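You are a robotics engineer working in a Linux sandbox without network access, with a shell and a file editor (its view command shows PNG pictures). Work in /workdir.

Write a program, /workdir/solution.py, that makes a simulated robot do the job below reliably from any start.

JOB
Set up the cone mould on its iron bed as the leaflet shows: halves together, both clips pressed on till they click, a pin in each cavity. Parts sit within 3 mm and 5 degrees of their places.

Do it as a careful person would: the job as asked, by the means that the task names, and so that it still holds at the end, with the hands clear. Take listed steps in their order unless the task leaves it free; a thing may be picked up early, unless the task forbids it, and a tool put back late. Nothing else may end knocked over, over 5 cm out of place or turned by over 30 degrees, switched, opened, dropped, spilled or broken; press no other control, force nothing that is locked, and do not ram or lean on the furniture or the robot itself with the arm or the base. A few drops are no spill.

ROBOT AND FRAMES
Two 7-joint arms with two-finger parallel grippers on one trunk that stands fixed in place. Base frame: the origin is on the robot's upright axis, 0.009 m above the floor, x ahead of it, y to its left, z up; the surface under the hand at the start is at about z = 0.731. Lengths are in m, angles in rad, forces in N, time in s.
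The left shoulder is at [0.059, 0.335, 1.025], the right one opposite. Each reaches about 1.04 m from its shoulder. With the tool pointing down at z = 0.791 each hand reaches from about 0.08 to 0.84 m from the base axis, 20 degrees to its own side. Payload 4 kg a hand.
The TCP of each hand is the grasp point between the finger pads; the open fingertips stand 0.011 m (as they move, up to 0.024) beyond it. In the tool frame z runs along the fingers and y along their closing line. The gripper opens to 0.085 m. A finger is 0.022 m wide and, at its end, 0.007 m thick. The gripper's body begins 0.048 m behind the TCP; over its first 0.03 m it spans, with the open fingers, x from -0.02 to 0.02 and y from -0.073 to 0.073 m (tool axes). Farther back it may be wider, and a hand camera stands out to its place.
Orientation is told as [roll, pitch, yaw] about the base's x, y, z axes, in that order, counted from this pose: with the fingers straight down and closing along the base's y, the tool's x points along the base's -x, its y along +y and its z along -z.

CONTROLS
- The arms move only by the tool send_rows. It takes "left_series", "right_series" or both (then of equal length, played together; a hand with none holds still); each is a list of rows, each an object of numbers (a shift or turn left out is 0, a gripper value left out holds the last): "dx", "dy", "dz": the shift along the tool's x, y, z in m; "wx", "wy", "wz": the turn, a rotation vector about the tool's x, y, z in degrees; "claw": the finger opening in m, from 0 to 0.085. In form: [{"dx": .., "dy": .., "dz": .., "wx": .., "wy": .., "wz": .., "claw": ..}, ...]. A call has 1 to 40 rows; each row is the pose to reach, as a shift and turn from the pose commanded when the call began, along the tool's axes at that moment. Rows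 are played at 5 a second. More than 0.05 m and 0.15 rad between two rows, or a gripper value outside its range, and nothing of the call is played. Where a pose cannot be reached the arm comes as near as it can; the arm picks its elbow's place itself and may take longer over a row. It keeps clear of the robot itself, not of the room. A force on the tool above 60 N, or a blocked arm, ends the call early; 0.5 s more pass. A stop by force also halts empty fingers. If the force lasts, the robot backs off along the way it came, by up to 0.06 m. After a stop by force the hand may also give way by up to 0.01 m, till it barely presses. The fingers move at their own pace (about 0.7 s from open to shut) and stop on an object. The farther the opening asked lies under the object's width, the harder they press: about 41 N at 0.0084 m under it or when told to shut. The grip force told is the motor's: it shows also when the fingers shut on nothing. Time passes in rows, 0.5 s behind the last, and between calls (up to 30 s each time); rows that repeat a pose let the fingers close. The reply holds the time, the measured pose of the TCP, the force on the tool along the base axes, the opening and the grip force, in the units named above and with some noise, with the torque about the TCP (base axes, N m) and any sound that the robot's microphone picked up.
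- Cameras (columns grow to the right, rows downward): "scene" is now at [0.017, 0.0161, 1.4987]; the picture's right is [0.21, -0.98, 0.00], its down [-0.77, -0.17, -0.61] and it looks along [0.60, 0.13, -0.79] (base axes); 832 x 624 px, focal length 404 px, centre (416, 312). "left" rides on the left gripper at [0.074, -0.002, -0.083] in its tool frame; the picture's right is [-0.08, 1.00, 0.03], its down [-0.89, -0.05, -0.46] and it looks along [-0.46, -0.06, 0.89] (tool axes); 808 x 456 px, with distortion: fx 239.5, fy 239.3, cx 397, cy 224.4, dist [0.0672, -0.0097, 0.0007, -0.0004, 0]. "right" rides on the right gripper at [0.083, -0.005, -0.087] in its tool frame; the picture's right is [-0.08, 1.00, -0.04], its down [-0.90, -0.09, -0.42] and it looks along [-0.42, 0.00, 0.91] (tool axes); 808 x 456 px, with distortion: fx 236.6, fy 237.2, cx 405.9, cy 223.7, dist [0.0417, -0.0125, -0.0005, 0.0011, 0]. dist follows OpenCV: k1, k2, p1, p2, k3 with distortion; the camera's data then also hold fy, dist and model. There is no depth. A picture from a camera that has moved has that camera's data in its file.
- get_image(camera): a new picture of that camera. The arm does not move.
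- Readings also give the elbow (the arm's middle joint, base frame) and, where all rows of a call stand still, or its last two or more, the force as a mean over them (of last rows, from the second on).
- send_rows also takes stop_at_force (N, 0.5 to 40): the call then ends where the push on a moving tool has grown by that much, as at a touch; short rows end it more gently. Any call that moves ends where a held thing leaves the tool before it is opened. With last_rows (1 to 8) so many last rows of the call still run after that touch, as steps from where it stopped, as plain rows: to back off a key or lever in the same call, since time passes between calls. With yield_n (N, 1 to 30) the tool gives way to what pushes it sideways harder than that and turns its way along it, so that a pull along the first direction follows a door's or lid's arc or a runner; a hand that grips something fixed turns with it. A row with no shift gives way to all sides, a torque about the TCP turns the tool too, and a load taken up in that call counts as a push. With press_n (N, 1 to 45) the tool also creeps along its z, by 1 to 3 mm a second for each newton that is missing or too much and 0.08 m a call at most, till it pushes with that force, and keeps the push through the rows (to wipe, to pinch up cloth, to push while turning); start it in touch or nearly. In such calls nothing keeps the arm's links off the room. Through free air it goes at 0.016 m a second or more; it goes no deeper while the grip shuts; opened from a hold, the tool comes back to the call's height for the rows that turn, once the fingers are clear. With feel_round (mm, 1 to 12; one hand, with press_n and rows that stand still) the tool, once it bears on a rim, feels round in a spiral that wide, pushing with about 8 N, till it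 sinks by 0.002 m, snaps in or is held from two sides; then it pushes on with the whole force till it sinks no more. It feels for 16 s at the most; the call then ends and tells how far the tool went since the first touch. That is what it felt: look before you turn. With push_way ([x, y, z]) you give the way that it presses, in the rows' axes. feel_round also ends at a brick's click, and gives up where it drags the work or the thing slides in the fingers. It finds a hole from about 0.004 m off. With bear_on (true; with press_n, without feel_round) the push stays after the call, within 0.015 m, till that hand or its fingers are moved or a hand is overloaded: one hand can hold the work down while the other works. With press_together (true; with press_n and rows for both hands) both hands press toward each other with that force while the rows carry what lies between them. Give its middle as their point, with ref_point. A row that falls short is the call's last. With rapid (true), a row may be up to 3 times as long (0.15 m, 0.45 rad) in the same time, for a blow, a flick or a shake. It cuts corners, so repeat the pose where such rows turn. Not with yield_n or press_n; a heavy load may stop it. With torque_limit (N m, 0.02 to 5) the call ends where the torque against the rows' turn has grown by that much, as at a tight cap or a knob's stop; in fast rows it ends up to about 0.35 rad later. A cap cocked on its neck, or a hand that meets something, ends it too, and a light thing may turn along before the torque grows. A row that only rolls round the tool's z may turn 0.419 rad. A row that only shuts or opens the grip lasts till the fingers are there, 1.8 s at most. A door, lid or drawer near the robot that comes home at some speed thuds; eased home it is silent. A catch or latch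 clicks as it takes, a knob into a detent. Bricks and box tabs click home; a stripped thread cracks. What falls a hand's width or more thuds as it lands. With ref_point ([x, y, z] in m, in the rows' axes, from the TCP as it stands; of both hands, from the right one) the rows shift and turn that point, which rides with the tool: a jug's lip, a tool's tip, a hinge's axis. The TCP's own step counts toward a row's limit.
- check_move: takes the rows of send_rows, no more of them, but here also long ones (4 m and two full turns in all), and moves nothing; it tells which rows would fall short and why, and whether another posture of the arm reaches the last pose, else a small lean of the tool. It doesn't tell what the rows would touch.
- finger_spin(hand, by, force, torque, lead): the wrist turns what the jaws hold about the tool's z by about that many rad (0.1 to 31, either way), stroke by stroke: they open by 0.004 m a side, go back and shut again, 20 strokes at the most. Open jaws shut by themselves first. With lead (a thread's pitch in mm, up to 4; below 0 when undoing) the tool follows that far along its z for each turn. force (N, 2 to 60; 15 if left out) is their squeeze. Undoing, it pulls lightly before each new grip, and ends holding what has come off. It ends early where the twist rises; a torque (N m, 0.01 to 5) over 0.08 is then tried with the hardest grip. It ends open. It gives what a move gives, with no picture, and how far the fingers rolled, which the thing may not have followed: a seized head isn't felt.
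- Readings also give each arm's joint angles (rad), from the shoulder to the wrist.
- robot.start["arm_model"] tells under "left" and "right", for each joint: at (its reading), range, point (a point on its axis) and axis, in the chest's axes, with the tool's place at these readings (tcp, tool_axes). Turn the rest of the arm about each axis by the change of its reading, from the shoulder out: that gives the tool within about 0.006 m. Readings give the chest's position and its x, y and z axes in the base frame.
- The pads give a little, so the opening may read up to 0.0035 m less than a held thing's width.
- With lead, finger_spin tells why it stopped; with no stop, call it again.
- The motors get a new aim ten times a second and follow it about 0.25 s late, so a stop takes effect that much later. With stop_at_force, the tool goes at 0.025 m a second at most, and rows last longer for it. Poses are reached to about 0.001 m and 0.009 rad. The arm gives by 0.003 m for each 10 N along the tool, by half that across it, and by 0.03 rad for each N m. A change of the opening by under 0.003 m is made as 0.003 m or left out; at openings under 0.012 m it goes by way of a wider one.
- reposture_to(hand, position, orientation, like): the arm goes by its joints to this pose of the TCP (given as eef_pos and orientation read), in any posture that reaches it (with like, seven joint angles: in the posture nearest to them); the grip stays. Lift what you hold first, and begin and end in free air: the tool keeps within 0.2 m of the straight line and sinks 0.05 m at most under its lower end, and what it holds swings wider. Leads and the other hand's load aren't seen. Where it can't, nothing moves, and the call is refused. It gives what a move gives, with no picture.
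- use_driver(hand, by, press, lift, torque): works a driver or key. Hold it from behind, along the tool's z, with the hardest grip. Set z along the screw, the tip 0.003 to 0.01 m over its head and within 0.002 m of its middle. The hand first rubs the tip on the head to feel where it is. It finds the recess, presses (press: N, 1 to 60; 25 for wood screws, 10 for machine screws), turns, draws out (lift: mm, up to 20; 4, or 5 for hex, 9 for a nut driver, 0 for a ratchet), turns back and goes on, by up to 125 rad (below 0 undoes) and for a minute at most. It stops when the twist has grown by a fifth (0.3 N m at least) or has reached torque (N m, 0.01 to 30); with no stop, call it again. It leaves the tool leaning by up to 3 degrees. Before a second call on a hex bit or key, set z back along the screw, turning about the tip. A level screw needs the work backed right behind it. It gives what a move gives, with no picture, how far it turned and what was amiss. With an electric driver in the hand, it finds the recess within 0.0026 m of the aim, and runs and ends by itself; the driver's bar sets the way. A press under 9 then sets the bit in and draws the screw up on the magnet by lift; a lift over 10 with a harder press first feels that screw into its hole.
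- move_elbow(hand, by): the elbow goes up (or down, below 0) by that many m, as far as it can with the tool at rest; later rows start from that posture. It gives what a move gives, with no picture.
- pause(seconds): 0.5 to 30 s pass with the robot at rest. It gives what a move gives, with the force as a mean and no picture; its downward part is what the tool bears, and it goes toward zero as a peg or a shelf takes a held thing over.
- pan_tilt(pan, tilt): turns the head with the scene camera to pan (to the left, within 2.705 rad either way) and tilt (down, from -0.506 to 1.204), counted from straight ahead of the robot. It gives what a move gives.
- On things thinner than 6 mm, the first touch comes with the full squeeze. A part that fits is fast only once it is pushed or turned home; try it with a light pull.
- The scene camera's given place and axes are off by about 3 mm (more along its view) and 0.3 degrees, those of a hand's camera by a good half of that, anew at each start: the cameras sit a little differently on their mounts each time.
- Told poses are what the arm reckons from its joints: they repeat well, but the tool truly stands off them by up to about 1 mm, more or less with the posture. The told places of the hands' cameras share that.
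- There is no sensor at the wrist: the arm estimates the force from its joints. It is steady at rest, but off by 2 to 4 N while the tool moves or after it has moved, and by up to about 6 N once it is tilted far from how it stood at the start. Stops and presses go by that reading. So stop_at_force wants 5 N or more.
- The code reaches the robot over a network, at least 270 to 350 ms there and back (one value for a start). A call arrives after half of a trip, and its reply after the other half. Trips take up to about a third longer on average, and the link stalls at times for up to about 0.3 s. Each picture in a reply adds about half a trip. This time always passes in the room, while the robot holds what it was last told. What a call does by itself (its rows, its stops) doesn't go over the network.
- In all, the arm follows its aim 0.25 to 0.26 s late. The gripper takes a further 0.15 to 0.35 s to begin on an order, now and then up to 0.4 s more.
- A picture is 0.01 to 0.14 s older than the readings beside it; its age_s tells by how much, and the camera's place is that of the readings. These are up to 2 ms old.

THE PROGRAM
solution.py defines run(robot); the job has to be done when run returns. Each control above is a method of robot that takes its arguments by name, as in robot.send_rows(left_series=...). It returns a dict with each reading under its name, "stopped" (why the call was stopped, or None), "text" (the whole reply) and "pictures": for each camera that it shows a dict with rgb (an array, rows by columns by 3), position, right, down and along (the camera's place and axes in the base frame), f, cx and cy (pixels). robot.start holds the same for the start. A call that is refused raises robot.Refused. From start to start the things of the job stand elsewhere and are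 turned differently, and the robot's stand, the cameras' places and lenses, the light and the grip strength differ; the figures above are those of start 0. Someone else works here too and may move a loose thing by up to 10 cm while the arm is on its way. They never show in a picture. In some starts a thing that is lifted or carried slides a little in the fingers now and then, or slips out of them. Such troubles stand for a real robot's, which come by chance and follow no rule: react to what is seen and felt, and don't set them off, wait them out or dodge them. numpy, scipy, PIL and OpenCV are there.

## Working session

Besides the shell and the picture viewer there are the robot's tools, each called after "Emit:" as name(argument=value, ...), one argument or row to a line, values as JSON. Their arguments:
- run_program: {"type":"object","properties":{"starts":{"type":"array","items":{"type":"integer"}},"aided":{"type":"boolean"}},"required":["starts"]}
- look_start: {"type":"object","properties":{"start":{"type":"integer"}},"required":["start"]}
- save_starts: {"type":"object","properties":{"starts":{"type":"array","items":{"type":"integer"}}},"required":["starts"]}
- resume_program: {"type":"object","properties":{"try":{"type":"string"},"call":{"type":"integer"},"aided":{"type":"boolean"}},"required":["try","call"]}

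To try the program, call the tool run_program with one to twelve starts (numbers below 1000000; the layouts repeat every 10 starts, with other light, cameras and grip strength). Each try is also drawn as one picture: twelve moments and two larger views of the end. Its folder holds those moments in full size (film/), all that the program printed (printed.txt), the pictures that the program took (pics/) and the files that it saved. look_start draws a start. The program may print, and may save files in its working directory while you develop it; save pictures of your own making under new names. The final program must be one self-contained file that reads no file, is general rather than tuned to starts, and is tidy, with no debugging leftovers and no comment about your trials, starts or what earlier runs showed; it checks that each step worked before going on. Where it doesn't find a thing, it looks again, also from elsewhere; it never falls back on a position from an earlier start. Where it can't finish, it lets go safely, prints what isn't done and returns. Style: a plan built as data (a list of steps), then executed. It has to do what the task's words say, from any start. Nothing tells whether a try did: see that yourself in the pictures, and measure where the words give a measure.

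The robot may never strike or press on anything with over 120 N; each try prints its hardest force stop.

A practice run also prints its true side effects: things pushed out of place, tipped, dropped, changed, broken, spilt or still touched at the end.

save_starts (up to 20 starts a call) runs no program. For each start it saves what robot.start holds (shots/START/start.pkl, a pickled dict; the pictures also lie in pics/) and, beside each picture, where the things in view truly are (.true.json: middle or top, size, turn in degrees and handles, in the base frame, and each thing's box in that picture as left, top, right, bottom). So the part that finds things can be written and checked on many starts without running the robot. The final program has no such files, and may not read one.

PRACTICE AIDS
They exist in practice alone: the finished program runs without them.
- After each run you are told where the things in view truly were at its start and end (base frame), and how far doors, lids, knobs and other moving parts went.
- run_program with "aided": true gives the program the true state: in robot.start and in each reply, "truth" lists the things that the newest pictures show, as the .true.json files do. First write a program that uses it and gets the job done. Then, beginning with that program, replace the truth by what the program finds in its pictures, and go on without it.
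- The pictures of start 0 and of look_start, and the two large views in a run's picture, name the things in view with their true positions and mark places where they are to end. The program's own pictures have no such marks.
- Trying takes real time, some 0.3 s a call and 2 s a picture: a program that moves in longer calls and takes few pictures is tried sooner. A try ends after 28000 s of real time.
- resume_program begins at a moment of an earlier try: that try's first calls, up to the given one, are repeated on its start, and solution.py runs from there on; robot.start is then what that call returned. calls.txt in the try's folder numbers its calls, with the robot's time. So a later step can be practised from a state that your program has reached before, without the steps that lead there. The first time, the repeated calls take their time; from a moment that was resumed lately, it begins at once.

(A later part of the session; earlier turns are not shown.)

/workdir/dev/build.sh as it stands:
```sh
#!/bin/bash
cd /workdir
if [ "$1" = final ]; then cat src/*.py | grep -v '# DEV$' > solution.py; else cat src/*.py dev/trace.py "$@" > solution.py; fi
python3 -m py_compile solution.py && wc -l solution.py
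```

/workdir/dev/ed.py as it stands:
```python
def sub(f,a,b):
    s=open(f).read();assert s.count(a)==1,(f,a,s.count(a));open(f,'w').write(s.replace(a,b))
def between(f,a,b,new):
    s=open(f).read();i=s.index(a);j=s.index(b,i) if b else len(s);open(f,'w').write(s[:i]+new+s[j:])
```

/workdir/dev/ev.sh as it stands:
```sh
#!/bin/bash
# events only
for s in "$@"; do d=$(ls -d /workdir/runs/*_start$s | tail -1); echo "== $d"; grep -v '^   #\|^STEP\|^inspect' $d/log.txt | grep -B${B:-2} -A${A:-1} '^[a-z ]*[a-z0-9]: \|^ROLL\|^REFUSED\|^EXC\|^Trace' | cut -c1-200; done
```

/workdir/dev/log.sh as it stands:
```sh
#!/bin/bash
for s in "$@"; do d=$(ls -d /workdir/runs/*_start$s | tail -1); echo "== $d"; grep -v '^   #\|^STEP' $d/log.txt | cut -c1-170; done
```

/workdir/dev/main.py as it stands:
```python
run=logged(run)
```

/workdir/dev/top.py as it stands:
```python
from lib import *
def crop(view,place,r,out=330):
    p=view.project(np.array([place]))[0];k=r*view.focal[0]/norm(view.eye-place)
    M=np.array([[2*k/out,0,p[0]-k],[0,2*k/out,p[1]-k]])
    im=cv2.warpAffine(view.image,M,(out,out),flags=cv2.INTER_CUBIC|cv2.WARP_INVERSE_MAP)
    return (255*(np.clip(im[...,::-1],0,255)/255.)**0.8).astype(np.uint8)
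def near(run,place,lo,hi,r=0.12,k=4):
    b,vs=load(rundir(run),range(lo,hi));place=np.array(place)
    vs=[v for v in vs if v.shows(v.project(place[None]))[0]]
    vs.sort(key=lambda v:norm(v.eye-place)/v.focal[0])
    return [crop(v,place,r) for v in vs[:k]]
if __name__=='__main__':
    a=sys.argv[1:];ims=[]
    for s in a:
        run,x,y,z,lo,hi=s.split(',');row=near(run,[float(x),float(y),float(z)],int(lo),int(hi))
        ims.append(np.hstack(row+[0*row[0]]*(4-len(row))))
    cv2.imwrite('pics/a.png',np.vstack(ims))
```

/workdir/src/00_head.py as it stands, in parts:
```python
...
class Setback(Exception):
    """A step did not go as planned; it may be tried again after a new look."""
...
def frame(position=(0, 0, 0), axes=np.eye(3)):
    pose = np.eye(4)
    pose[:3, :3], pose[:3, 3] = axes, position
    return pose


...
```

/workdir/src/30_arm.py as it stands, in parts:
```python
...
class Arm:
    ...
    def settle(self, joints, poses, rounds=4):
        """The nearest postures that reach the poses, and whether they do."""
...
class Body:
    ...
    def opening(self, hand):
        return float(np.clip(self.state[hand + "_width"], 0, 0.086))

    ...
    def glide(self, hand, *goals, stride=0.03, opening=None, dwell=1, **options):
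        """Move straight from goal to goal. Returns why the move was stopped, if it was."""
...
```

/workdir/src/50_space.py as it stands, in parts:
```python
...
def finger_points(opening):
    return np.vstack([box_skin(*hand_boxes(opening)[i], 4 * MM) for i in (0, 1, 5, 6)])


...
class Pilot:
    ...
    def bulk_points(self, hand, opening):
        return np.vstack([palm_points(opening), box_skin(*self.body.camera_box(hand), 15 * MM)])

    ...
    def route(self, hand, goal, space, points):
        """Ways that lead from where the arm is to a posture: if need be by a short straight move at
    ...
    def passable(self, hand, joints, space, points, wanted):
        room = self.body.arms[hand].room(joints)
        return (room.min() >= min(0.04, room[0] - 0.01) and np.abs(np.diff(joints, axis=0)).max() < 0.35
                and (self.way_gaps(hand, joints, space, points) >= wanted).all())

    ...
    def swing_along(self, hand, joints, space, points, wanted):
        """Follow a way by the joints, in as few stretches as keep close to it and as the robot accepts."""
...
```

```bash
cd /workdir && dev/log.sh 77 | sed -n 6,28p | cut -c1-150; grep -n "#9[0-9] \|#10[01] " runs/028_start77/log.txt | cut -c1-130; grep -B9 -A25 "missed" runs/028_start79/log.txt | grep -v "image\|10[0-9][0-9]\.[0-9 ]\]" | cut -c1-170; grep -B9 -A25 "missed" runs/026_start1055/log.txt | grep -v "image\|10[0-9][0-9]\.[0-9 ]\]" | cut -c1-170
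```

```text
inspect dark half q0.81 [-0.5 -1.2 -0.1] 0.1
CARRY pale half [ 0.43  -0.068  0.762]>[0.662 0.102 0.749] 1.3 l c[ 0 31] o24 tilt 8>8 az -139>-85 g0.0
seen pale half q0.84 [1.  0.2]
stand the pale half in front of it: the hand was stopped: stopped in row 5 (left hand): the held thing left the tool; the commanded pose is now the me
inspect dark half q0.69 [-0.1 -1.  -0.1] 0.1
inspect pale half q0.58 [-0.5 17.6  0.6] 0.6
stock 16s pale q0.85 [ 0.409 -0.048  0.75 ] | clip q0.63 [ 0.761 -0.249  0.748] | clip q0.63 [ 0.687 -0.17   0.748] | pin q0.70 [0.491 0.399 0.752] | 
CARRY pale half [ 0.409 -0.048  0.75 ]>[0.53  0.001 0.82 ] 5.3 l c[62 22] o24 tilt 15>-75 az -138>5 g1.0
seen pale half q0.92 [1.4 0.1]
load q0.63 [-0.5  0.3  0.8] 0.2 q0.63 [-0.5  0.3  0.8] 0.1
left q0.62 [1.9 0.5]
CARRY pale half [0.529 0.022 0.82 ]>[0.662 0.102 0.749] 2.3 l c[ 0 31] o24 tilt 68>-22 az -84>-85 g0.7
seen pale half q0.72 [1.5 0.4]
load q0.06 [-0.1  0.1 -0.3] 0.5 q0.15 [-10.9   0.1  -3.9] 13.7
inspect pale half q0.30 [  4.  -38.3   0.4] 5.0
stand the pale half in front of it: it has not worked
inspect dark half q0.68 [ 0.4 -1.  -0. ] 0.1
inspect pale half q0.17 [-0.1  5.2  0.1] 0.2
stock 12s pale q0.80 FREE [0.644 0.027 0.771] | clip q0.60 [ 0.761 -0.249  0.748] | clip q0.61 [ 0.687 -0.17   0.748] | pin q0.68 [0.491 0.398 0.752] 
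CARRY pale half [0.644 0.027 0.771]>[0.662 0.102 0.749] 1.1 l c[29 31] o24 tilt 1>-0 az 0>95 g0.4
seen pale half q0.86 [1.4 0.5]
load q0.69 [-0.1  0.1  0.7] 0.5 q0.70 [-0.3  0.   1.1] 0.7
inspect pale half q0.88 [ -0.7 -19.8  -0.1] 0.2
113:   #90 234 send l 40 [654.7 104.3 860.4] e[-0.1 -0.3 -0.8] F [0 0 0] w18.8
114:   #91 236 send l 3 [660.9 107.7 859.5] e[-0.3  0.1 -0.1] F [1 0 1] w18.8
115:   #92 238 repo l  [660.8 107.8 859.4]  F [ 1 -1 -1] w18.8
116:   #93 image left
118:   #94 240 send l 4 [637.7 105.2 826.7] e[-0.  -0.1  0.9] F [ 1 -2  2] w18.8
119:   #95 243 send l 3 [637.9 105.9 795.5] e[0.1 0.3 0.5] F [1 1 1] w18.8 stop_=8.0
120:   #96 244 send l 2 [643.  105.5 793.4] e[-18.3  -2.4  -1.6] F [-1  0 -1] w19.1 stop_=12 stopped in row 1 (left hand): TOUCH s
121:   #97 246 send l 5 [643.  105.3 791.1] e[ 0.  -0.2  0.7] F [-1  0  1] w19.1 stop_=6
122:   #98 248 send l 3 [642.9 105.2 791.1] e[-0.1 -0.1  0. ] F [0 0 0] w24.1
123:   #99 250 send l 6 [643.7 104.5 859. ] e[ 0.7 -0.8 -0.4] F [0 0 0] w24.1
124:   #100 252 send l 3 [643.6 104.6 858.5] e[ 0.6 -0.7 -0.9] F [0 0 0] w85.3
125:   #101 image left
   #224 662 send r 40 [ 844.8   36.3 1125.1] e[0.4 0.1 0.5] F [-1 -3  0] w0.0
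   #225 667 send r 17 [660.6 164.6 834.2] e[-0.1 -0.1  0.2] F [-2 -2 -1] w0.0
   #226 669 send r 3 [660.5 164.3 833.8] e[-0.2 -0.4 -0.2] F [-1 -2 -1] w85.1
seen pin q0.71 [0.6 1.8]
   #228 672 send r 7 [660.8 164.1 803.8] e[-0.4 -0.4 -0.2] F [-1 -2  0] w38.8
   #229 675 send r 3 [661.7 164.7 769.3] e[-0.   0.1  0.1] F [-1 -1  2] w38.8 stop_=8.0
   #230 678 send r 3 [661.8 165.1 771.9] e[0.1 0.5 2.7] F [-1 -1  0] w0.0 stopped in row 3 (right hand): the held thing left the tool stopped in row 3 (right hand)
   #231 680 send r 3 [661.8 165.  772. ] e[ 0.  -0.1  0.1] F [-1 -1 -1] w38.8
put a pin in cavity 2: the jaws missed the pin
   #232 682 send r 6 [661.6 164.9 833.7] e[-0.2 -0.1 -0.5] F [ 0 -2 -3] w38.8
   #233 692 send r 40 [ 662.6 -188.5 1171.2] e[-1.1 -0.2 -1. ] F [-1 -4  0] w38.8
inspect dark half q0.68 [-0.1  0.1 -0.9] 0.2
inspect pale half q0.61 [-0.6 -0.2 -0.6] 0.6
inspect clip q0.57 [ 0.7  1.  -1.3] 1.6
inspect clip q0.58 [ 0.1  0.5 -1.3] 1.0
inspect pin q0.31 [-1.1 -5.2 -8. ] 10.1
   #106 283 send r 20 [ 683.4 -219.3  820. ] e[-0.5 -0.3 -0.5] F [-1 -2 -1] w85.1
seen clip q0.74 [1.3 0.3]
   #108 286 send r 7 [ 685.  -218.2  790.2] e[ 0.3 -0.3 -0.2] F [ 0 -2  1] w69.1
   #109 288 send r 3 [ 684.6 -217.7  758.7] e[ 0.1 -0.1  3. ] F [-1 -2  5] w69.7 stop_=8.0
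   #110 290 send r 3 [ 684.7 -217.7  756. ] e[ 0.2 -0.1  0.3] F [-2  0  3] w34.7
   #111 292 send r 3 [ 684.7 -217.8  756. ] e[ 0.2 -0.2  0.3] F [-2  0  1] w69.7
put the left clip on: the jaws missed the clip
   #112 294 send r 6 [ 684.1 -218.   819.6] e[-0.4 -0.4 -0.1] F [ 0 -1  0] w69.7
inspect dark half q0.83 [ 0.5 -0.8  0.4] 0.2
inspect pale half q0.78 [ 0.4 -0.6  0.1] 0.2
inspect clip q0.27 [-3.6  1.9 -3. ] 0.6
inspect clip q0.27 [ 2.3 -0.3 -1.6] 2.3
stock 2s clip q0.57 [ 0.607 -0.339  0.738] | clip q0.58 [ 0.64  -0.274  0.738] | pin q0.62 [0.821 0.192 0.743] | pin q0.66 [ 0.416 -0.074  0.743] | pin q0.66 [ 0.727 -0.0
STEP put the left clip on
CARRY clip [ 0.64  -0.274  0.738]>[ 0.627 -0.029  0.786] 3.5 l c[ 0 -6] o15 tilt -23>68 az -31>-96 g1.3
```

```bash
cd /workdir && B=3 A=4 dev/ev.sh 79 | tail -9 | cut -c1-170; B=6 A=3 dev/ev.sh 1017 | tail -14| cut -c1-170; python3 dev/top.py 028_start79,0.67,0.165,0.754,227,228 028_start79,0.67,0.165,0.754,231,260 026_start1017,0.65,0.35,0.754,223,245
```

```text
--
load q0.64 [0.1 0.1 0.7] 0.3 q0.68 [-1.2 -0.   2.5] 0.7
CARRY pin [0.686 0.173 0.753]>[ 0.663 -0.032  0.793] 3.2 r c[ 0 21] o24 tilt -23>80 az 19>-22 g0.7
seen pin q0.71 [0.6 1.8]
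put a pin in cavity 2: the jaws missed the pin
stock 6s pin q0.57 [0.791 0.072 0.753] | pin q0.58 FREE [0.703 0.173 0.752]
CARRY pin [0.703 0.173 0.752]>[0.505 0.091 0.753] 2.1 l c[ 0 19] o24 tilt -8>-8 az 104>111 g0.9
seen pin q0.56 [1.  1.1]
load q0.52 [0.5 0.3 0.7] 0.2 q0.51 [-0.1  0.2  1.5] 0.6
CARRY pin [0.491 0.4   0.752]>[0.692 0.091 0.793] 2.7 l c[ 0 22] o24 tilt -15>88 az -24>-10 g0.3
seen pin q0.61 [0.5 0.7]
load q0.66 [-0.   0.1 -0.3] 0.1 q0.66 [-0.2  0.1 -0.1] 0.1
CARRY pin [0.601 0.434 0.752]>[0.523 0.071 0.752] 1.0 l c[ 0 19] o24 tilt 0>0 az -168>-0 g0.1
seen pin q0.67 [1.  0.4]
put a pin in cavity 2: the hand was stopped: stopped in row 6 (left hand): the held thing left the tool; the commanded pose is now the measured one
stock 8s pin q0.62 [0.687 0.335 0.753]
CARRY pin [0.687 0.335 0.753]>[0.689 0.12  0.793] 5.6 l c[ 0 22] o15 tilt 68>-35 az 31>-70 g2.1
seen pin q0.57 [0.7 1. ]
load q0.69 [-0.4  0.3  0. ] 0.3 q0.71 [-0.9  0.3  0.5] 0.7
put a pin in cavity 1: no loose pin is to be seen
stock 1s pin q0.57 [0.627 0.422 0.752]
CARRY pin [0.627 0.422 0.752]>[0.686 0.149 0.793] 1.8 l c[ 0 22] o24 tilt -22>80 az -119>-55 g0.6
seen pin q0.54 [1.3 1.4]
```

View /workdir/pics/a.png

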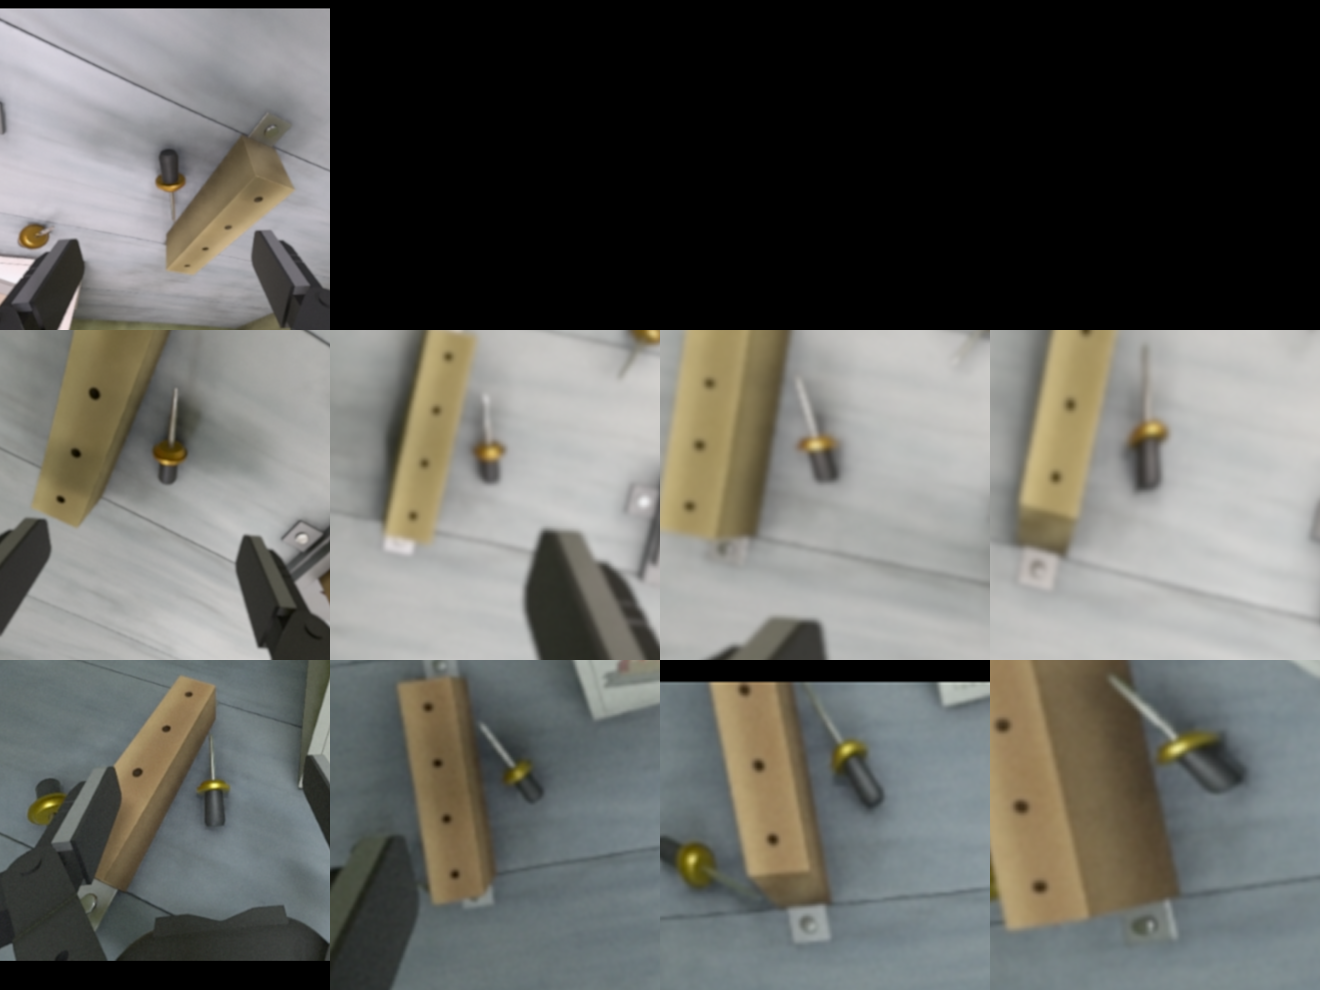

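Emit:
run_program(
  starts=[80,81,82,83,84,85,86,87,88,89,93,97],
)

```text
start 80: the program ran to its end; ended at 749 s after 262 calls; force stops 0; side effects: none; picture: runs/029_start80/film.png
truly, at the start (base frame, m): dark mould half middle [0.476, -0.156, 0.755], turned 55.0 degrees; pale mould half middle [0.82, 0.221, 0.755], turned 81.0 degrees; piercing pin middle [0.503, 0.12, 0.746], turned 167.0 degrees; piercing pin middle [0.528, 0.264, 0.746], turned -68.0 degrees; piercing pin middle [0.716, -0.021, 0.746], turned 125.0 degrees; piercing pin middle [0.619, 0.11, 0.746], turned -76.0 degrees; red spring clip middle [0.716, -0.183, 0.739], turned 167.0 degrees; red spring clip middle [0.779, -0.031, 0.739], turned 0.0 degrees
truly, at the end (base frame, m): dark mould half middle [0.643, -0.081, 0.765], turned -91.0 degrees; pale mould half middle [0.628, -0.081, 0.765], turned -91.0 degrees; piercing pin middle [0.638, -0.097, 0.779], turned 74.0 degrees; piercing pin middle [0.638, -0.066, 0.779], turned 74.0 degrees; piercing pin middle [0.639, -0.034, 0.779], turned 177.0 degrees; piercing pin middle [0.638, -0.129, 0.779], turned 74.0 degrees; red spring clip middle [0.639, -0.006, 0.774], turned 89.0 degrees; red spring clip middle [0.637, -0.156, 0.774], turned -91.0 degrees; ring burr middle [0.561, -0.5, 0.742], turned -110.0 degrees
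#71 put the left clip on: the clip is no longer where it was
#262 The cone mould is set up.

start 81: the program ran to its end; ended at 642 s after 225 calls; force stops 0; side effects: none; picture: runs/029_start81/film.png
truly, at the start (base frame, m): dark mould half middle [0.457, 0.092, 0.754], turned -95.0 degrees; pale mould half middle [0.675, -0.144, 0.754], turned -117.0 degrees; piercing pin middle [0.689, 0.32, 0.746], turned 127.0 degrees; piercing pin middle [0.497, 0.326, 0.746], turned 148.0 degrees; piercing pin middle [0.63, 0.134, 0.746], turned 81.0 degrees; piercing pin middle [0.584, 0.198, 0.746], turned 88.0 degrees; red spring clip middle [0.735, -0.006, 0.739], turned 95.0 degrees; red spring clip middle [0.51, -0.144, 0.739], turned -89.0 degrees; mould leaflet middle [0.909, -0.038, 0.869], turned -97.0 degrees; burr spindle middle [0.68, -0.449, 0.805], turned -92.0 degrees; ring burr middle [0.498, -0.469, 0.743], turned -144.0 degrees
truly, at the end (base frame, m): dark mould half middle [0.638, -0.012, 0.764], turned -93.0 degrees; pale mould half middle [0.623, -0.012, 0.764], turned -93.0 degrees; piercing pin middle [0.632, -0.027, 0.778], turned 72.0 degrees; piercing pin middle [0.631, -0.058, 0.778], turned 72.0 degrees; piercing pin middle [0.633, 0.003, 0.778], turned 88.0 degrees; piercing pin middle [0.635, 0.034, 0.778], turned 72.0 degrees; red spring clip middle [0.636, 0.061, 0.773], turned 87.0 degrees; red spring clip middle [0.63, -0.084, 0.773], turned -93.0 degrees; ring burr middle [0.498, -0.469, 0.743], turned -144.0 degrees; powder drawer middle [0.598, -0.533, 0.748], turned -54.0 degrees
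#225 The cone mould is set up.

start 82: the program ran to its end; ended at 738 s after 267 calls; force stops 0; side effects: none; picture: runs/029_start82/film.png
truly, at the start (base frame, m): dark mould half middle [0.465, -0.27, 0.762], turned 18.0 degrees; pale mould half middle [0.735, 0.054, 0.762], turned -57.0 degrees; piercing pin middle [0.487, -0.036, 0.754], turned -156.0 degrees; piercing pin middle [0.929, 0.168, 0.754], turned 81.0 degrees; piercing pin middle [0.518, 0.054, 0.754], turned 5.0 degrees; piercing pin middle [0.752, -0.093, 0.754], turned 10.0 degrees; red spring clip middle [0.63, -0.273, 0.747], turned -155.0 degrees; red spring clip middle [0.608, -0.392, 0.747], turned 19.0 degrees; burr spindle middle [0.696, -0.535, 0.815], turned -93.0 degrees; ring burr middle [0.546, -0.49, 0.75], turned -119.0 degrees; powder drawer middle [0.539, -0.619, 0.756], turned -146.0 degrees; brass hopper middle [0.799, -0.64, 0.767], turned -102.0 degrees
truly, at the end (base frame, m): dark mould half middle [0.657, -0.098, 0.772], turned -93.0 degrees; pale mould half middle [0.641, -0.097, 0.772], turned -93.0 degrees; piercing pin middle [0.65, -0.113, 0.787], turned 73.0 degrees; piercing pin middle [0.654, -0.051, 0.787], turned 108.0 degrees; piercing pin middle [0.65, -0.145, 0.787], turned 86.0 degrees; piercing pin middle [0.653, -0.082, 0.787], turned 71.0 degrees; red spring clip middle [0.648, -0.172, 0.781], turned -94.0 degrees; red spring clip middle [0.655, -0.023, 0.781], turned -92.0 degrees; ring burr middle [0.546, -0.49, 0.75], turned -119.0 degrees; powder drawer middle [0.539, -0.619, 0.756], turned -146.0 degrees
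#265 The cone mould is set up.

start 83: the program ran to its end; ended at 746 s after 270 calls; force stops 0; side effects: none; picture: runs/029_start83/film.png
truly, at the start (base frame, m): dark mould half middle [0.651, 0.041, 0.753], turned 121.0 degrees; pale mould half middle [0.925, 0.491, 0.753], turned -27.0 degrees; piercing pin middle [0.519, 0.263, 0.745], turned -92.0 degrees; piercing pin middle [0.593, 0.196, 0.745], turned 179.0 degrees; piercing pin middle [0.649, 0.34, 0.745], turned 154.0 degrees; piercing pin middle [0.572, 0.482, 0.745], turned 136.0 degrees; red spring clip middle [0.722, -0.102, 0.739], turned -157.0 degrees; red spring clip middle [0.605, -0.237, 0.739], turned -144.0 degrees
truly, at the end (base frame, m): dark mould half middle [0.715, 0.16, 0.762], turned -86.0 degrees; pale mould half middle [0.701, 0.159, 0.762], turned -86.0 degrees; piercing pin middle [0.709, 0.174, 0.776], turned 133.0 degrees; piercing pin middle [0.713, 0.117, 0.776], turned 93.0 degrees; piercing pin middle [0.707, 0.203, 0.776], turned 79.0 degrees; piercing pin middle [0.711, 0.145, 0.776], turned 78.0 degrees; red spring clip middle [0.706, 0.228, 0.771], turned 94.0 degrees; red spring clip middle [0.714, 0.091, 0.771], turned -87.0 degrees
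#179 put a pin in cavity 2: the left arm was stopped on its way: stopped in row 7 (left hand): the held thing left the tool; the commanded pose is now the 
#200 put a pin in cavity 2: the hand fell short of its aim
#270 The cone mould is set up.

start 84: the program ran to its end; ended at 618 s after 227 calls; force stops 0; side effects: none; picture: runs/029_start84/film.png
truly, at the start (base frame, m): dark mould half middle [0.709, 0.095, 0.773], turned -22.0 degrees; pale mould half middle [0.763, -0.212, 0.773], turned 90.0 degrees; piercing pin middle [0.759, 0.249, 0.792], turned -40.0 degrees; piercing pin middle [0.843, 0.147, 0.765], turned -117.0 degrees; piercing pin middle [0.666, 0.311, 0.765], turned -93.0 degrees; piercing pin middle [0.829, -0.093, 0.765], turned 8.0 degrees; red spring clip middle [0.545, -0.205, 0.757], turned -136.0 degrees; red spring clip middle [0.639, -0.412, 0.757], turned 86.0 degrees; ring burr middle [0.575, -0.508, 0.761], turned -75.0 degrees; burr spindle middle [0.747, -0.479, 0.827], turned -90.0 degrees
truly, at the end (base frame, m): dark mould half middle [0.69, -0.043, 0.783], turned -90.0 degrees; pale mould half middle [0.674, -0.043, 0.783], turned -90.0 degrees; piercing pin middle [0.685, -0.091, 0.799], turned -121.0 degrees; piercing pin middle [0.685, -0.026, 0.799], turned 0.0 degrees; piercing pin middle [0.684, -0.059, 0.799], turned 75.0 degrees; piercing pin middle [0.684, 0.005, 0.799], turned 54.0 degrees; red spring clip middle [0.684, -0.12, 0.793], turned -90.0 degrees; red spring clip middle [0.685, 0.034, 0.793], turned -90.0 degrees; ring burr middle [0.575, -0.508, 0.761], turned -75.0 degrees
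#227 The cone mould is set up.

start 85: the program ran to its end; ended at 755 s after 266 calls; force stops 0; side effects: none; picture: runs/029_start85/film.png
truly, at the start (base frame, m): dark mould half middle [0.633, 0.272, 0.754], turned -31.0 degrees; pale mould half middle [0.515, -0.151, 0.754], turned 89.0 degrees; piercing pin middle [0.67, -0.1, 0.746], turned -15.0 degrees; piercing pin middle [0.733, -0.048, 0.746], turned -51.0 degrees; piercing pin middle [0.827, 0.187, 0.746], turned -128.0 degrees; piercing pin middle [0.423, -0.069, 0.746], turned -53.0 degrees; red spring clip middle [0.688, -0.221, 0.739], turned 145.0 degrees; red spring clip middle [0.606, -0.335, 0.739], turned -82.0 degrees; mould leaflet middle [0.883, -0.16, 0.864], turned -96.0 degrees
truly, at the end (base frame, m): dark mould half middle [0.625, -0.102, 0.764], turned -96.0 degrees; pale mould half middle [0.609, -0.101, 0.764], turned -96.0 degrees; piercing pin middle [0.618, -0.117, 0.779], turned 59.0 degrees; piercing pin middle [0.624, -0.055, 0.779], turned 70.0 degrees; piercing pin middle [0.621, -0.086, 0.779], turned 70.0 degrees; piercing pin middle [0.614, -0.148, 0.779], turned 69.0 degrees; red spring clip middle [0.627, -0.028, 0.773], turned -95.0 degrees; red spring clip middle [0.612, -0.176, 0.773], turned -95.0 degrees; ring burr middle [0.469, -0.508, 0.743], turned -100.0 degrees; burr spindle middle [0.639, -0.541, 0.807], turned -96.0 degrees; powder drawer middle [0.498, -0.654, 0.747], turned -83.0 degrees
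#264 The cone mould is set up.

start 86: the program ran to its end; ended at 856 s after 324 calls; force stops 0; side effects: none; picture: runs/029_start86/film.png
truly, at the start (base frame, m): dark mould half middle [0.396, 0.32, 0.759], turned 20.0 degrees; pale mould half middle [0.81, -0.254, 0.759], turned -46.0 degrees; piercing pin middle [0.62, 0.235, 0.751], turned -71.0 degrees; piercing pin middle [0.756, 0.349, 0.751], turned 45.0 degrees; piercing pin middle [0.693, 0.01, 0.751], turned 171.0 degrees; piercing pin middle [0.558, 0.197, 0.751], turned -11.0 degrees; red spring clip middle [0.659, -0.19, 0.745], turned 5.0 degrees; red spring clip middle [0.545, -0.068, 0.745], turned -66.0 degrees
truly, at the end (base frame, m): dark mould half middle [0.653, 0.022, 0.768], turned -84.0 degrees; pale mould half middle [0.638, 0.02, 0.768], turned -84.0 degrees; piercing pin middle [0.645, 0.035, 0.782], turned 98.0 degrees; piercing pin middle [0.642, 0.064, 0.782], turned 32.0 degrees; piercing pin middle [0.649, 0.007, 0.782], turned 82.0 degrees; piercing pin middle [0.652, -0.023, 0.782], turned 82.0 degrees; red spring clip middle [0.655, -0.048, 0.777], turned -84.0 degrees; red spring clip middle [0.64, 0.09, 0.777], turned -84.0 degrees; ring burr middle [0.618, -0.427, 0.749], turned -111.0 degrees
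#134 put the right clip on: the hand was stopped: stopped in row 6 (right hand): the held thing left the tool; the commanded pose is now the measured one
#264 put a pin in cavity 1: the right arm was stopped on its way: stopped (right hand): the held thing left the tool; the commanded pose is now the measure
#324 The cone mould is set up.

start 87: the program ran to its end; ended at 716 s after 264 calls; force stops 0; side effects: none; picture: runs/029_start87/film.png
truly, at the start (base frame, m): dark mould half middle [0.551, 0.27, 0.762], turned -6.0 degrees; pale mould half middle [0.43, -0.068, 0.762], turned -140.0 degrees; piercing pin middle [0.498, 0.397, 0.755], turned -114.0 degrees; piercing pin middle [0.525, 0.14, 0.755], turned -78.0 degrees; piercing pin middle [0.693, 0.339, 0.755], turned -59.0 degrees; piercing pin middle [0.614, 0.43, 0.755], turned -175.0 degrees; red spring clip middle [0.69, -0.166, 0.748], turned -122.0 degrees; red spring clip middle [0.76, -0.245, 0.748], turned -56.0 degrees; ring burr middle [0.627, -0.351, 0.752], turned -65.0 degrees
truly, at the end (base frame, m): dark mould half middle [0.696, 0.106, 0.772], turned -84.0 degrees; pale mould half middle [0.681, 0.105, 0.772], turned -84.0 degrees; piercing pin middle [0.689, 0.121, 0.785], turned 82.0 degrees; piercing pin middle [0.694, 0.063, 0.785], turned 96.0 degrees; piercing pin middle [0.686, 0.149, 0.785], turned 81.0 degrees; piercing pin middle [0.692, 0.091, 0.785], turned 82.0 degrees; red spring clip middle [0.684, 0.175, 0.781], turned 95.0 degrees; red spring clip middle [0.697, 0.037, 0.781], turned -84.0 degrees; ring burr middle [0.627, -0.351, 0.752], turned -65.0 degrees
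#264 The cone mould is set up.

start 88: the program ran to its end; ended at 847 s after 299 calls; force stops 0; side effects: none; picture: runs/029_start88/film.png
truly, at the start (base frame, m): dark mould half middle [0.58, 0.215, 0.76], turned 91.0 degrees; pale mould half middle [0.617, -0.124, 0.76], turned -70.0 degrees; piercing pin middle [0.523, 0.008, 0.752], turned -17.0 degrees; piercing pin middle [0.734, 0.223, 0.752], turned 31.0 degrees; piercing pin middle [0.621, 0.372, 0.752], turned 50.0 degrees; piercing pin middle [0.713, 0.055, 0.752], turned 138.0 degrees; red spring clip middle [0.787, -0.079, 0.746], turned -103.0 degrees; red spring clip middle [0.709, -0.177, 0.746], turned -119.0 degrees
truly, at the end (base frame, m): dark mould half middle [0.669, 0.05, 0.77], turned -86.0 degrees; pale mould half middle [0.654, 0.049, 0.77], turned -86.0 degrees; piercing pin middle [0.668, 0.005, 0.784], turned 95.0 degrees; piercing pin middle [0.663, 0.065, 0.784], turned 80.0 degrees; piercing pin middle [0.66, 0.095, 0.784], turned 59.0 degrees; piercing pin middle [0.665, 0.035, 0.784], turned 2.0 degrees; red spring clip middle [0.669, -0.022, 0.779], turned -85.0 degrees; red spring clip middle [0.659, 0.122, 0.779], turned -86.0 degrees
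#173 put a pin in cavity 3: the right arm was stopped on its way: stopped (right hand): the held thing left the tool; the commanded pose is now the measure
#299 The cone mould is set up.

start 89: the program ran to its end; ended at 789 s after 274 calls; force stops 0; side effects: none; picture: runs/029_start89/film.png
truly, at the start (base frame, m): dark mould half middle [0.501, -0.106, 0.761], turned 162.0 degrees; pale mould half middle [0.692, -0.178, 0.761], turned 50.0 degrees; piercing pin middle [0.542, 0.079, 0.754], turned -52.0 degrees; piercing pin middle [0.694, 0.177, 0.754], turned -69.0 degrees; piercing pin middle [0.676, 0.1, 0.754], turned 49.0 degrees; piercing pin middle [0.785, 0.076, 0.754], turned 60.0 degrees; red spring clip middle [0.526, -0.029, 0.747], turned -170.0 degrees; red spring clip middle [0.71, -0.292, 0.747], turned -116.0 degrees; burr spindle middle [0.674, -0.486, 0.816], turned -97.0 degrees; ring burr middle [0.528, -0.523, 0.751], turned -55.0 degrees; powder drawer middle [0.553, -0.605, 0.756], turned -74.0 degrees
truly, at the end (base frame, m): dark mould half middle [0.667, -0.047, 0.77], turned -97.0 degrees; pale mould half middle [0.652, -0.046, 0.77], turned -97.0 degrees; piercing pin middle [0.66, -0.061, 0.784], turned 7.0 degrees; piercing pin middle [0.656, -0.09, 0.784], turned 67.0 degrees; piercing pin middle [0.666, -0.004, 0.784], turned 69.0 degrees; piercing pin middle [0.663, -0.033, 0.784], turned 67.0 degrees; red spring clip middle [0.67, 0.022, 0.779], turned 83.0 degrees; red spring clip middle [0.653, -0.115, 0.779], turned -97.0 degrees; ring burr middle [0.528, -0.523, 0.751], turned -55.0 degrees; powder drawer middle [0.553, -0.605, 0.756], turned -74.0 degrees; burr spindle middle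 [0.674, -0.486, 0.816], turned -97.0 degrees
#127 put a pin in cavity 4: reposture_to was refused: it found no way there; nothing moved
#273 The cone mould is set up.

start 93: the program ran to its end; ended at 803 s after 299 calls; force stops 0; side effects: none; picture: runs/029_start93/film.png
truly, at the start (base frame, m): dark mould half middle [0.651, 0.041, 0.753], turned 121.0 degrees; pale mould half middle [0.925, 0.491, 0.753], turned -27.0 degrees; piercing pin middle [0.519, 0.263, 0.745], turned -92.0 degrees; piercing pin middle [0.593, 0.196, 0.745], turned 179.0 degrees; piercing pin middle [0.649, 0.34, 0.745], turned 154.0 degrees; piercing pin middle [0.572, 0.482, 0.745], turned 136.0 degrees; red spring clip middle [0.722, -0.102, 0.739], turned -157.0 degrees; red spring clip middle [0.605, -0.237, 0.739], turned -144.0 degrees
truly, at the end (base frame, m): dark mould half middle [0.715, 0.159, 0.762], turned -86.0 degrees; pale mould half middle [0.701, 0.158, 0.762], turned -86.0 degrees; piercing pin middle [0.709, 0.173, 0.776], turned 64.0 degrees; piercing pin middle [0.712, 0.116, 0.776], turned 85.0 degrees; piercing pin middle [0.707, 0.202, 0.776], turned -123.0 degrees; piercing pin middle [0.711, 0.144, 0.776], turned 86.0 degrees; red spring clip middle [0.706, 0.228, 0.771], turned 94.0 degrees; red spring clip middle [0.714, 0.09, 0.771], turned -86.0 degrees
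#70 put the left clip on: the jaws missed the clip
#239 put a pin in cavity 1: the hand was stopped: stopped in row 5 (left hand): the held thing left the tool; the commanded pose is now the measured one
#299 The cone mould is set up.

start 97: the program ran to its end; ended at 826 s after 302 calls; force stops 0; side effects: none; picture: runs/029_start97/film.png
truly, at the start (base frame, m): dark mould half middle [0.551, 0.27, 0.762], turned -6.0 degrees; pale mould half middle [0.43, -0.068, 0.762], turned -140.0 degrees; piercing pin middle [0.498, 0.396, 0.755], turned -114.0 degrees; piercing pin middle [0.525, 0.14, 0.755], turned -78.0 degrees; piercing pin middle [0.693, 0.338, 0.755], turned -59.0 degrees; piercing pin middle [0.614, 0.43, 0.755], turned -175.0 degrees; red spring clip middle [0.689, -0.166, 0.748], turned -122.0 degrees; red spring clip middle [0.76, -0.246, 0.748], turned -56.0 degrees; ring burr middle [0.627, -0.351, 0.752], turned -65.0 degrees
truly, at the end (base frame, m): dark mould half middle [0.696, 0.105, 0.772], turned -85.0 degrees; pale mould half middle [0.681, 0.104, 0.772], turned -85.0 degrees; piercing pin middle [0.689, 0.119, 0.785], turned 80.0 degrees; piercing pin middle [0.694, 0.062, 0.785], turned -150.0 degrees; piercing pin middle [0.686, 0.148, 0.785], turned 101.0 degrees; piercing pin middle [0.692, 0.091, 0.785], turned 81.0 degrees; red spring clip middle [0.684, 0.174, 0.781], turned 95.0 degrees; red spring clip middle [0.697, 0.036, 0.781], turned -84.0 degrees; ring burr middle [0.627, -0.351, 0.752], turned -65.0 degrees
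#73 put the left clip on: the right arm was stopped on its way: stopped in row 12 (right hand): the held thing left the tool; the commanded pose is now th
#177 put a pin in cavity 4: the left arm was stopped on its way: stopped in row 5 (left hand): the held thing left the tool; the commanded pose is now the 
#200 put a pin in cavity 4: the hand was stopped: stopped in row 5 (left hand): the held thing left the tool; the commanded pose is now the measured one
#302 The cone mould is set up.
```

```bash
cd /workdir && grep -B12 "fell short" runs/029_start83/log.txt | cut -c1-190; echo; grep -B8 -A9 "^REFUSED" runs/029_start89/log.txt | cut -c1-230|head -24; echo; grep -B8 -A28 "missed" runs/029_start93/log.txt | grep -v "image\|10[0-9][0-9]\.[0-9 ]\]\|^inspect" | cut -c1-170
```

```text
inspect clip q0.62 [-0.4  0.6 -0.1] 0.8
inspect pin q0.22 [ 0.8  0.7 -2.9] 3.4
inspect pin q0.35 [ 6.4 -2.7 -7.7] 8.7
inspect pin q0.67 [-0.5  0.2 -0.4] 0.6
inspect pin q0.68 [-1.1  0.2  0.1] 1.5
stock 1s pin q0.66 [0.653 0.347 0.743] | pin q0.69 [0.478 0.31  0.742]
STEP put a pin in cavity 2
CARRY pin [0.478 0.31  0.742]>[0.71  0.174 0.783] 1.6 r c[ 0 22] o24 tilt -22>81 az 118>-11 g0.6
   #198 549 send r 31 [494.6 286.1 823.8] e[ 4.1 -0.5  0.7] F [0 1 0] w85.3
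   #199 image right
seen pin q0.68 [1.3 0.7]
   #200 552 send r 7 [493.5 286.2 793.9] e[ 4.2 -0.9  0.8] F [0 0 1] w39.1
put a pin in cavity 2: the hand fell short of its aim

   #122 330 send r 5 [ 653.6 -114.4  818.9] e[ 0.6 -0.3  3.1] F [-3 -1 18] w0.0 press=18
   #123 332 send r 5 [ 653.4 -114.1  817.7] e[ 0.4 -0.   1.9] F [-5 -2 24] w0.0 press=24 heard: snap heard
   #124 334 send r 5 [ 653.3 -114.2  848.8] e[  0.3  -0.1 -14.1] F [ 0  2 -1] w0.0
   #125 335 send r 3 [ 653.1 -113.8  865.1] e[-0.2  0.4  0.3] F [ 3  2 -1] w0.0
STEP put a pin in cavity 4
CARRY pin [0.536 0.074 0.752]>[ 0.655 -0.089  0.792] 2.0 l c[ 0 21] o24 tilt -15>88 az 38>-7 g0.3
   #126 357 send r 40 [ 547.7 -602.7 1153.4] e[1.2 0.5 0.9] F [3 2 0] w0.0
   #127 360 send r 13 [ 330.3 -419.8 1080.7] e[0.3 0.2 0.7] F [ 2  2 -1] w0.0
REFUSED reposture_to was refused: it found no way there; nothing moved [ 0.33 -0.42  1.08] [ 1.223  0.415  2.253  1.909  2.644 -1.517 -1.508] [-0.07 -0.16  0.35  1.9  -0.09  1.29  0.96]
put a pin in cavity 4: reposture_to was refused: it found no way there; nothing moved
   #128 366 repo r  [ 579.5 -546.1 1080.8]  F [ 4  1 -2] w0.0
   #129 368 repo r  [ 489.5 -714.6 1080.7]  F [ 2  1 -2] w0.0
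   #130 372 repo r  [ 401.2 -625.2 1080.2]  F [ 2 -1 -3] w0.0
   #131 375 repo r  [ 330.  -419.7 1080.2]  F [ 2  0 -1] w0.0
   #132 image scene
   #133 377 send l 6 [ 489.7  209.2 1039.5] e[-0.3 -0.8 -0.5] F [1 1 1] w85.3
   #134 image left
   #135 380 send l 8 [ 779.2  228.6 1039.3] e[-0.8 -1.4 -0.7] F [1 1 1] w85.3

   #64 174 send l 13 [ 706.1 -110.1  820.5] e[ 0.2 -1.  -0.1] F [ 0 -3  0] w85.1
   #65 176 repo l  [ 706.2 -109.3  821.7]  F [ 0 -2 -1] w85.1
seen clip q0.70 [0.7 0.9]
   #67 179 send l 6 [ 706.5 -108.9  790.6] e[-0.  -0.2 -0.2] F [ 0 -4 -1] w66.5
   #68 182 send l 3 [ 706.8 -108.6  756.1] e[0.3 0.  0.2] F [-1 -2  0] w66.5 stop_=8.0
   #69 184 send l 3 [ 706.7 -108.6  756.3] e[0.2 0.  0.4] F [ 0 -3  1] w31.2
   #70 186 send l 3 [ 706.6 -108.5  756.2] e[0.1 0.1 0.3] F [ 0 -2  0] w66.5
put the left clip on: the jaws missed the clip
   #71 188 send l 6 [ 706.8 -108.2  821.9] e[0.3 0.4 0.5] F [ 0 -3  0] w66.5
stock 2s clip q0.60 [ 0.601 -0.24   0.739] | clip q0.65 [ 0.744 -0.049  0.739] | pin q0.64 [0.577 0.487 0.743] | pin q0.69 [0.592 0.202 0.743] | pin q0.66 [0.511 0.263 0.
STEP put the left clip on
CARRY clip [ 0.744 -0.049  0.739]>[0.705 0.228 0.783] 1.6 l c[ 0 -6] o24 tilt -30>60 az 28>-86 g0.8
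   #90 236 send l 25 [734.  -53.9 821.5] e[-0.4  0.  -0.4] F [ 0 -2  0] w85.1
   #91 238 repo l  [734.1 -54.  821.6]  F [ 0 -2  0] w85.1
```

```bash
cd /workdir && grep "^CARRY clip" runs/029_start93/log.txt runs/026_start1055/log.txt | cut -c1-170; grep -l "missed the clip" runs/*/log.txt; cat dev/top2.py | head -20; python3 dev/top.py 029_start93,0.725,-0.09,0.74,66,67 029_start93,0.725,-0.09,0.74,71,90 026_start1055,0.66,-0.25,0.74,107,108 026_start1055,0.66,-0.25,0.74,112,130; python3 -c "
import cv2,numpy as np
a=cv2.imread('/workdir/pics/a.png');cv2.imwrite('/workdir/pics/a.png',np.vstack([np.hstack([a[r:r+330,:330],a[r+330:r+660,:660]]) for r in (0,660)]))"
```

```text
runs/029_start93/log.txt:CARRY clip [ 0.718 -0.104  0.739]>[0.706 0.228 0.783] 1.8 l c[ 0 -6] o24 tilt 45>-45 az 22>-86 g1.1
runs/029_start93/log.txt:CARRY clip [ 0.744 -0.049  0.739]>[0.705 0.228 0.783] 1.6 l c[ 0 -6] o24 tilt -30>60 az 28>-86 g0.8
runs/029_start93/log.txt:CARRY clip [ 0.601 -0.24   0.739]>[0.713 0.09  0.783] 2.0 r c[ 0 -6] o24 tilt -30>60 az 36>94 g0.8
runs/026_start1055/log.txt:CARRY clip [ 0.684 -0.219  0.738]>[0.433 0.159 0.738] 1.3 r c[ 0 -6] o24 tilt 15>15 az 145>-180 g0.4
runs/026_start1055/log.txt:CARRY clip [ 0.64  -0.274  0.738]>[ 0.627 -0.029  0.786] 3.5 l c[ 0 -6] o15 tilt -23>68 az -31>-96 g1.3
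runs/026_start1055/log.txt:CARRY clip [ 0.607 -0.339  0.738]>[ 0.612 -0.176  0.786] 1.9 r c[ 0 -6] o24 tilt -30>60 az 98>84 g0.8
runs/016_start48/log.txt
runs/019_start65/log.txt
runs/025_start1089/log.txt
runs/026_start1055/log.txt
runs/029_start93/log.txt
from top import *
run,x,y,z,r=sys.argv[1:6];b,vs=load(rundir(run),list(map(int,sys.argv[6:])))
cv2.imwrite('pics/a.png',np.hstack([crop(v,np.array([x,y,z],float),float(r),min(500,1400//len(vs))) for v in vs]))
```

View /workdir/pics/a.png

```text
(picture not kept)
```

```bash
cd /workdir && cat > /tmp/e.py <<'E'
import sys;sys.path.insert(0,'dev')
from ed import *
f='src/50_space.py'
between(f,"    def travel(self","    def swing_along(self",'''    def can_glide(self, hand, way, space, points):
        """Whether the arm, led only by the tool's poses, would keep to the postures of a way."""
        arm, (joints, poses, wanted) = self.body.arms[hand], way
        followed = [self.body.joints(hand)]
        for pose in poses[1:]:
            followed.append(arm.settle(followed[-1][None], pose[None], 3)[0][0])
        return (np.abs(followed[-1] - joints[-1]).max() < 0.8
                and self.passable(hand, np.array(followed), space, points, wanted)
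                and self.passable(hand, np.linspace(followed[-1], joints[-1], 5), space, points, wanted[-1]))

    def travel(self, hand, goal, space, load=np.zeros((0, 3)), gliding=True):
        """Take the arm to a posture. load is the points of what it holds, in the tool frame."""
        body = self.body
        points = np.vstack([finger_points(body.opening(hand))[::3], self.bulk_points(hand, body.opening(hand)), load])
        for way in self.route(hand, goal, space, points):
            joints, poses, wanted = way
            glides = gliding and self.can_glide(hand, way, space, points)
            stopped = (body.glide(hand, *poses[1:], stride=0.04) if glides
                       else self.swing_along(hand, joints, space, points, wanted))
            if stopped:
                raise Setback(f"the {hand} arm was stopped on its way: {stopped}")
            if glides and np.abs(body.joints(hand) - joints[-1]).max() > 0.15:
                self.travel(hand, joints[-1], space, load, gliding=False)

''')
E
grep -q "def can_glide" src/50_space.py || python3 /tmp/e.py; dev/build.sh dev/main.py
```

```text
2337 solution.py
```

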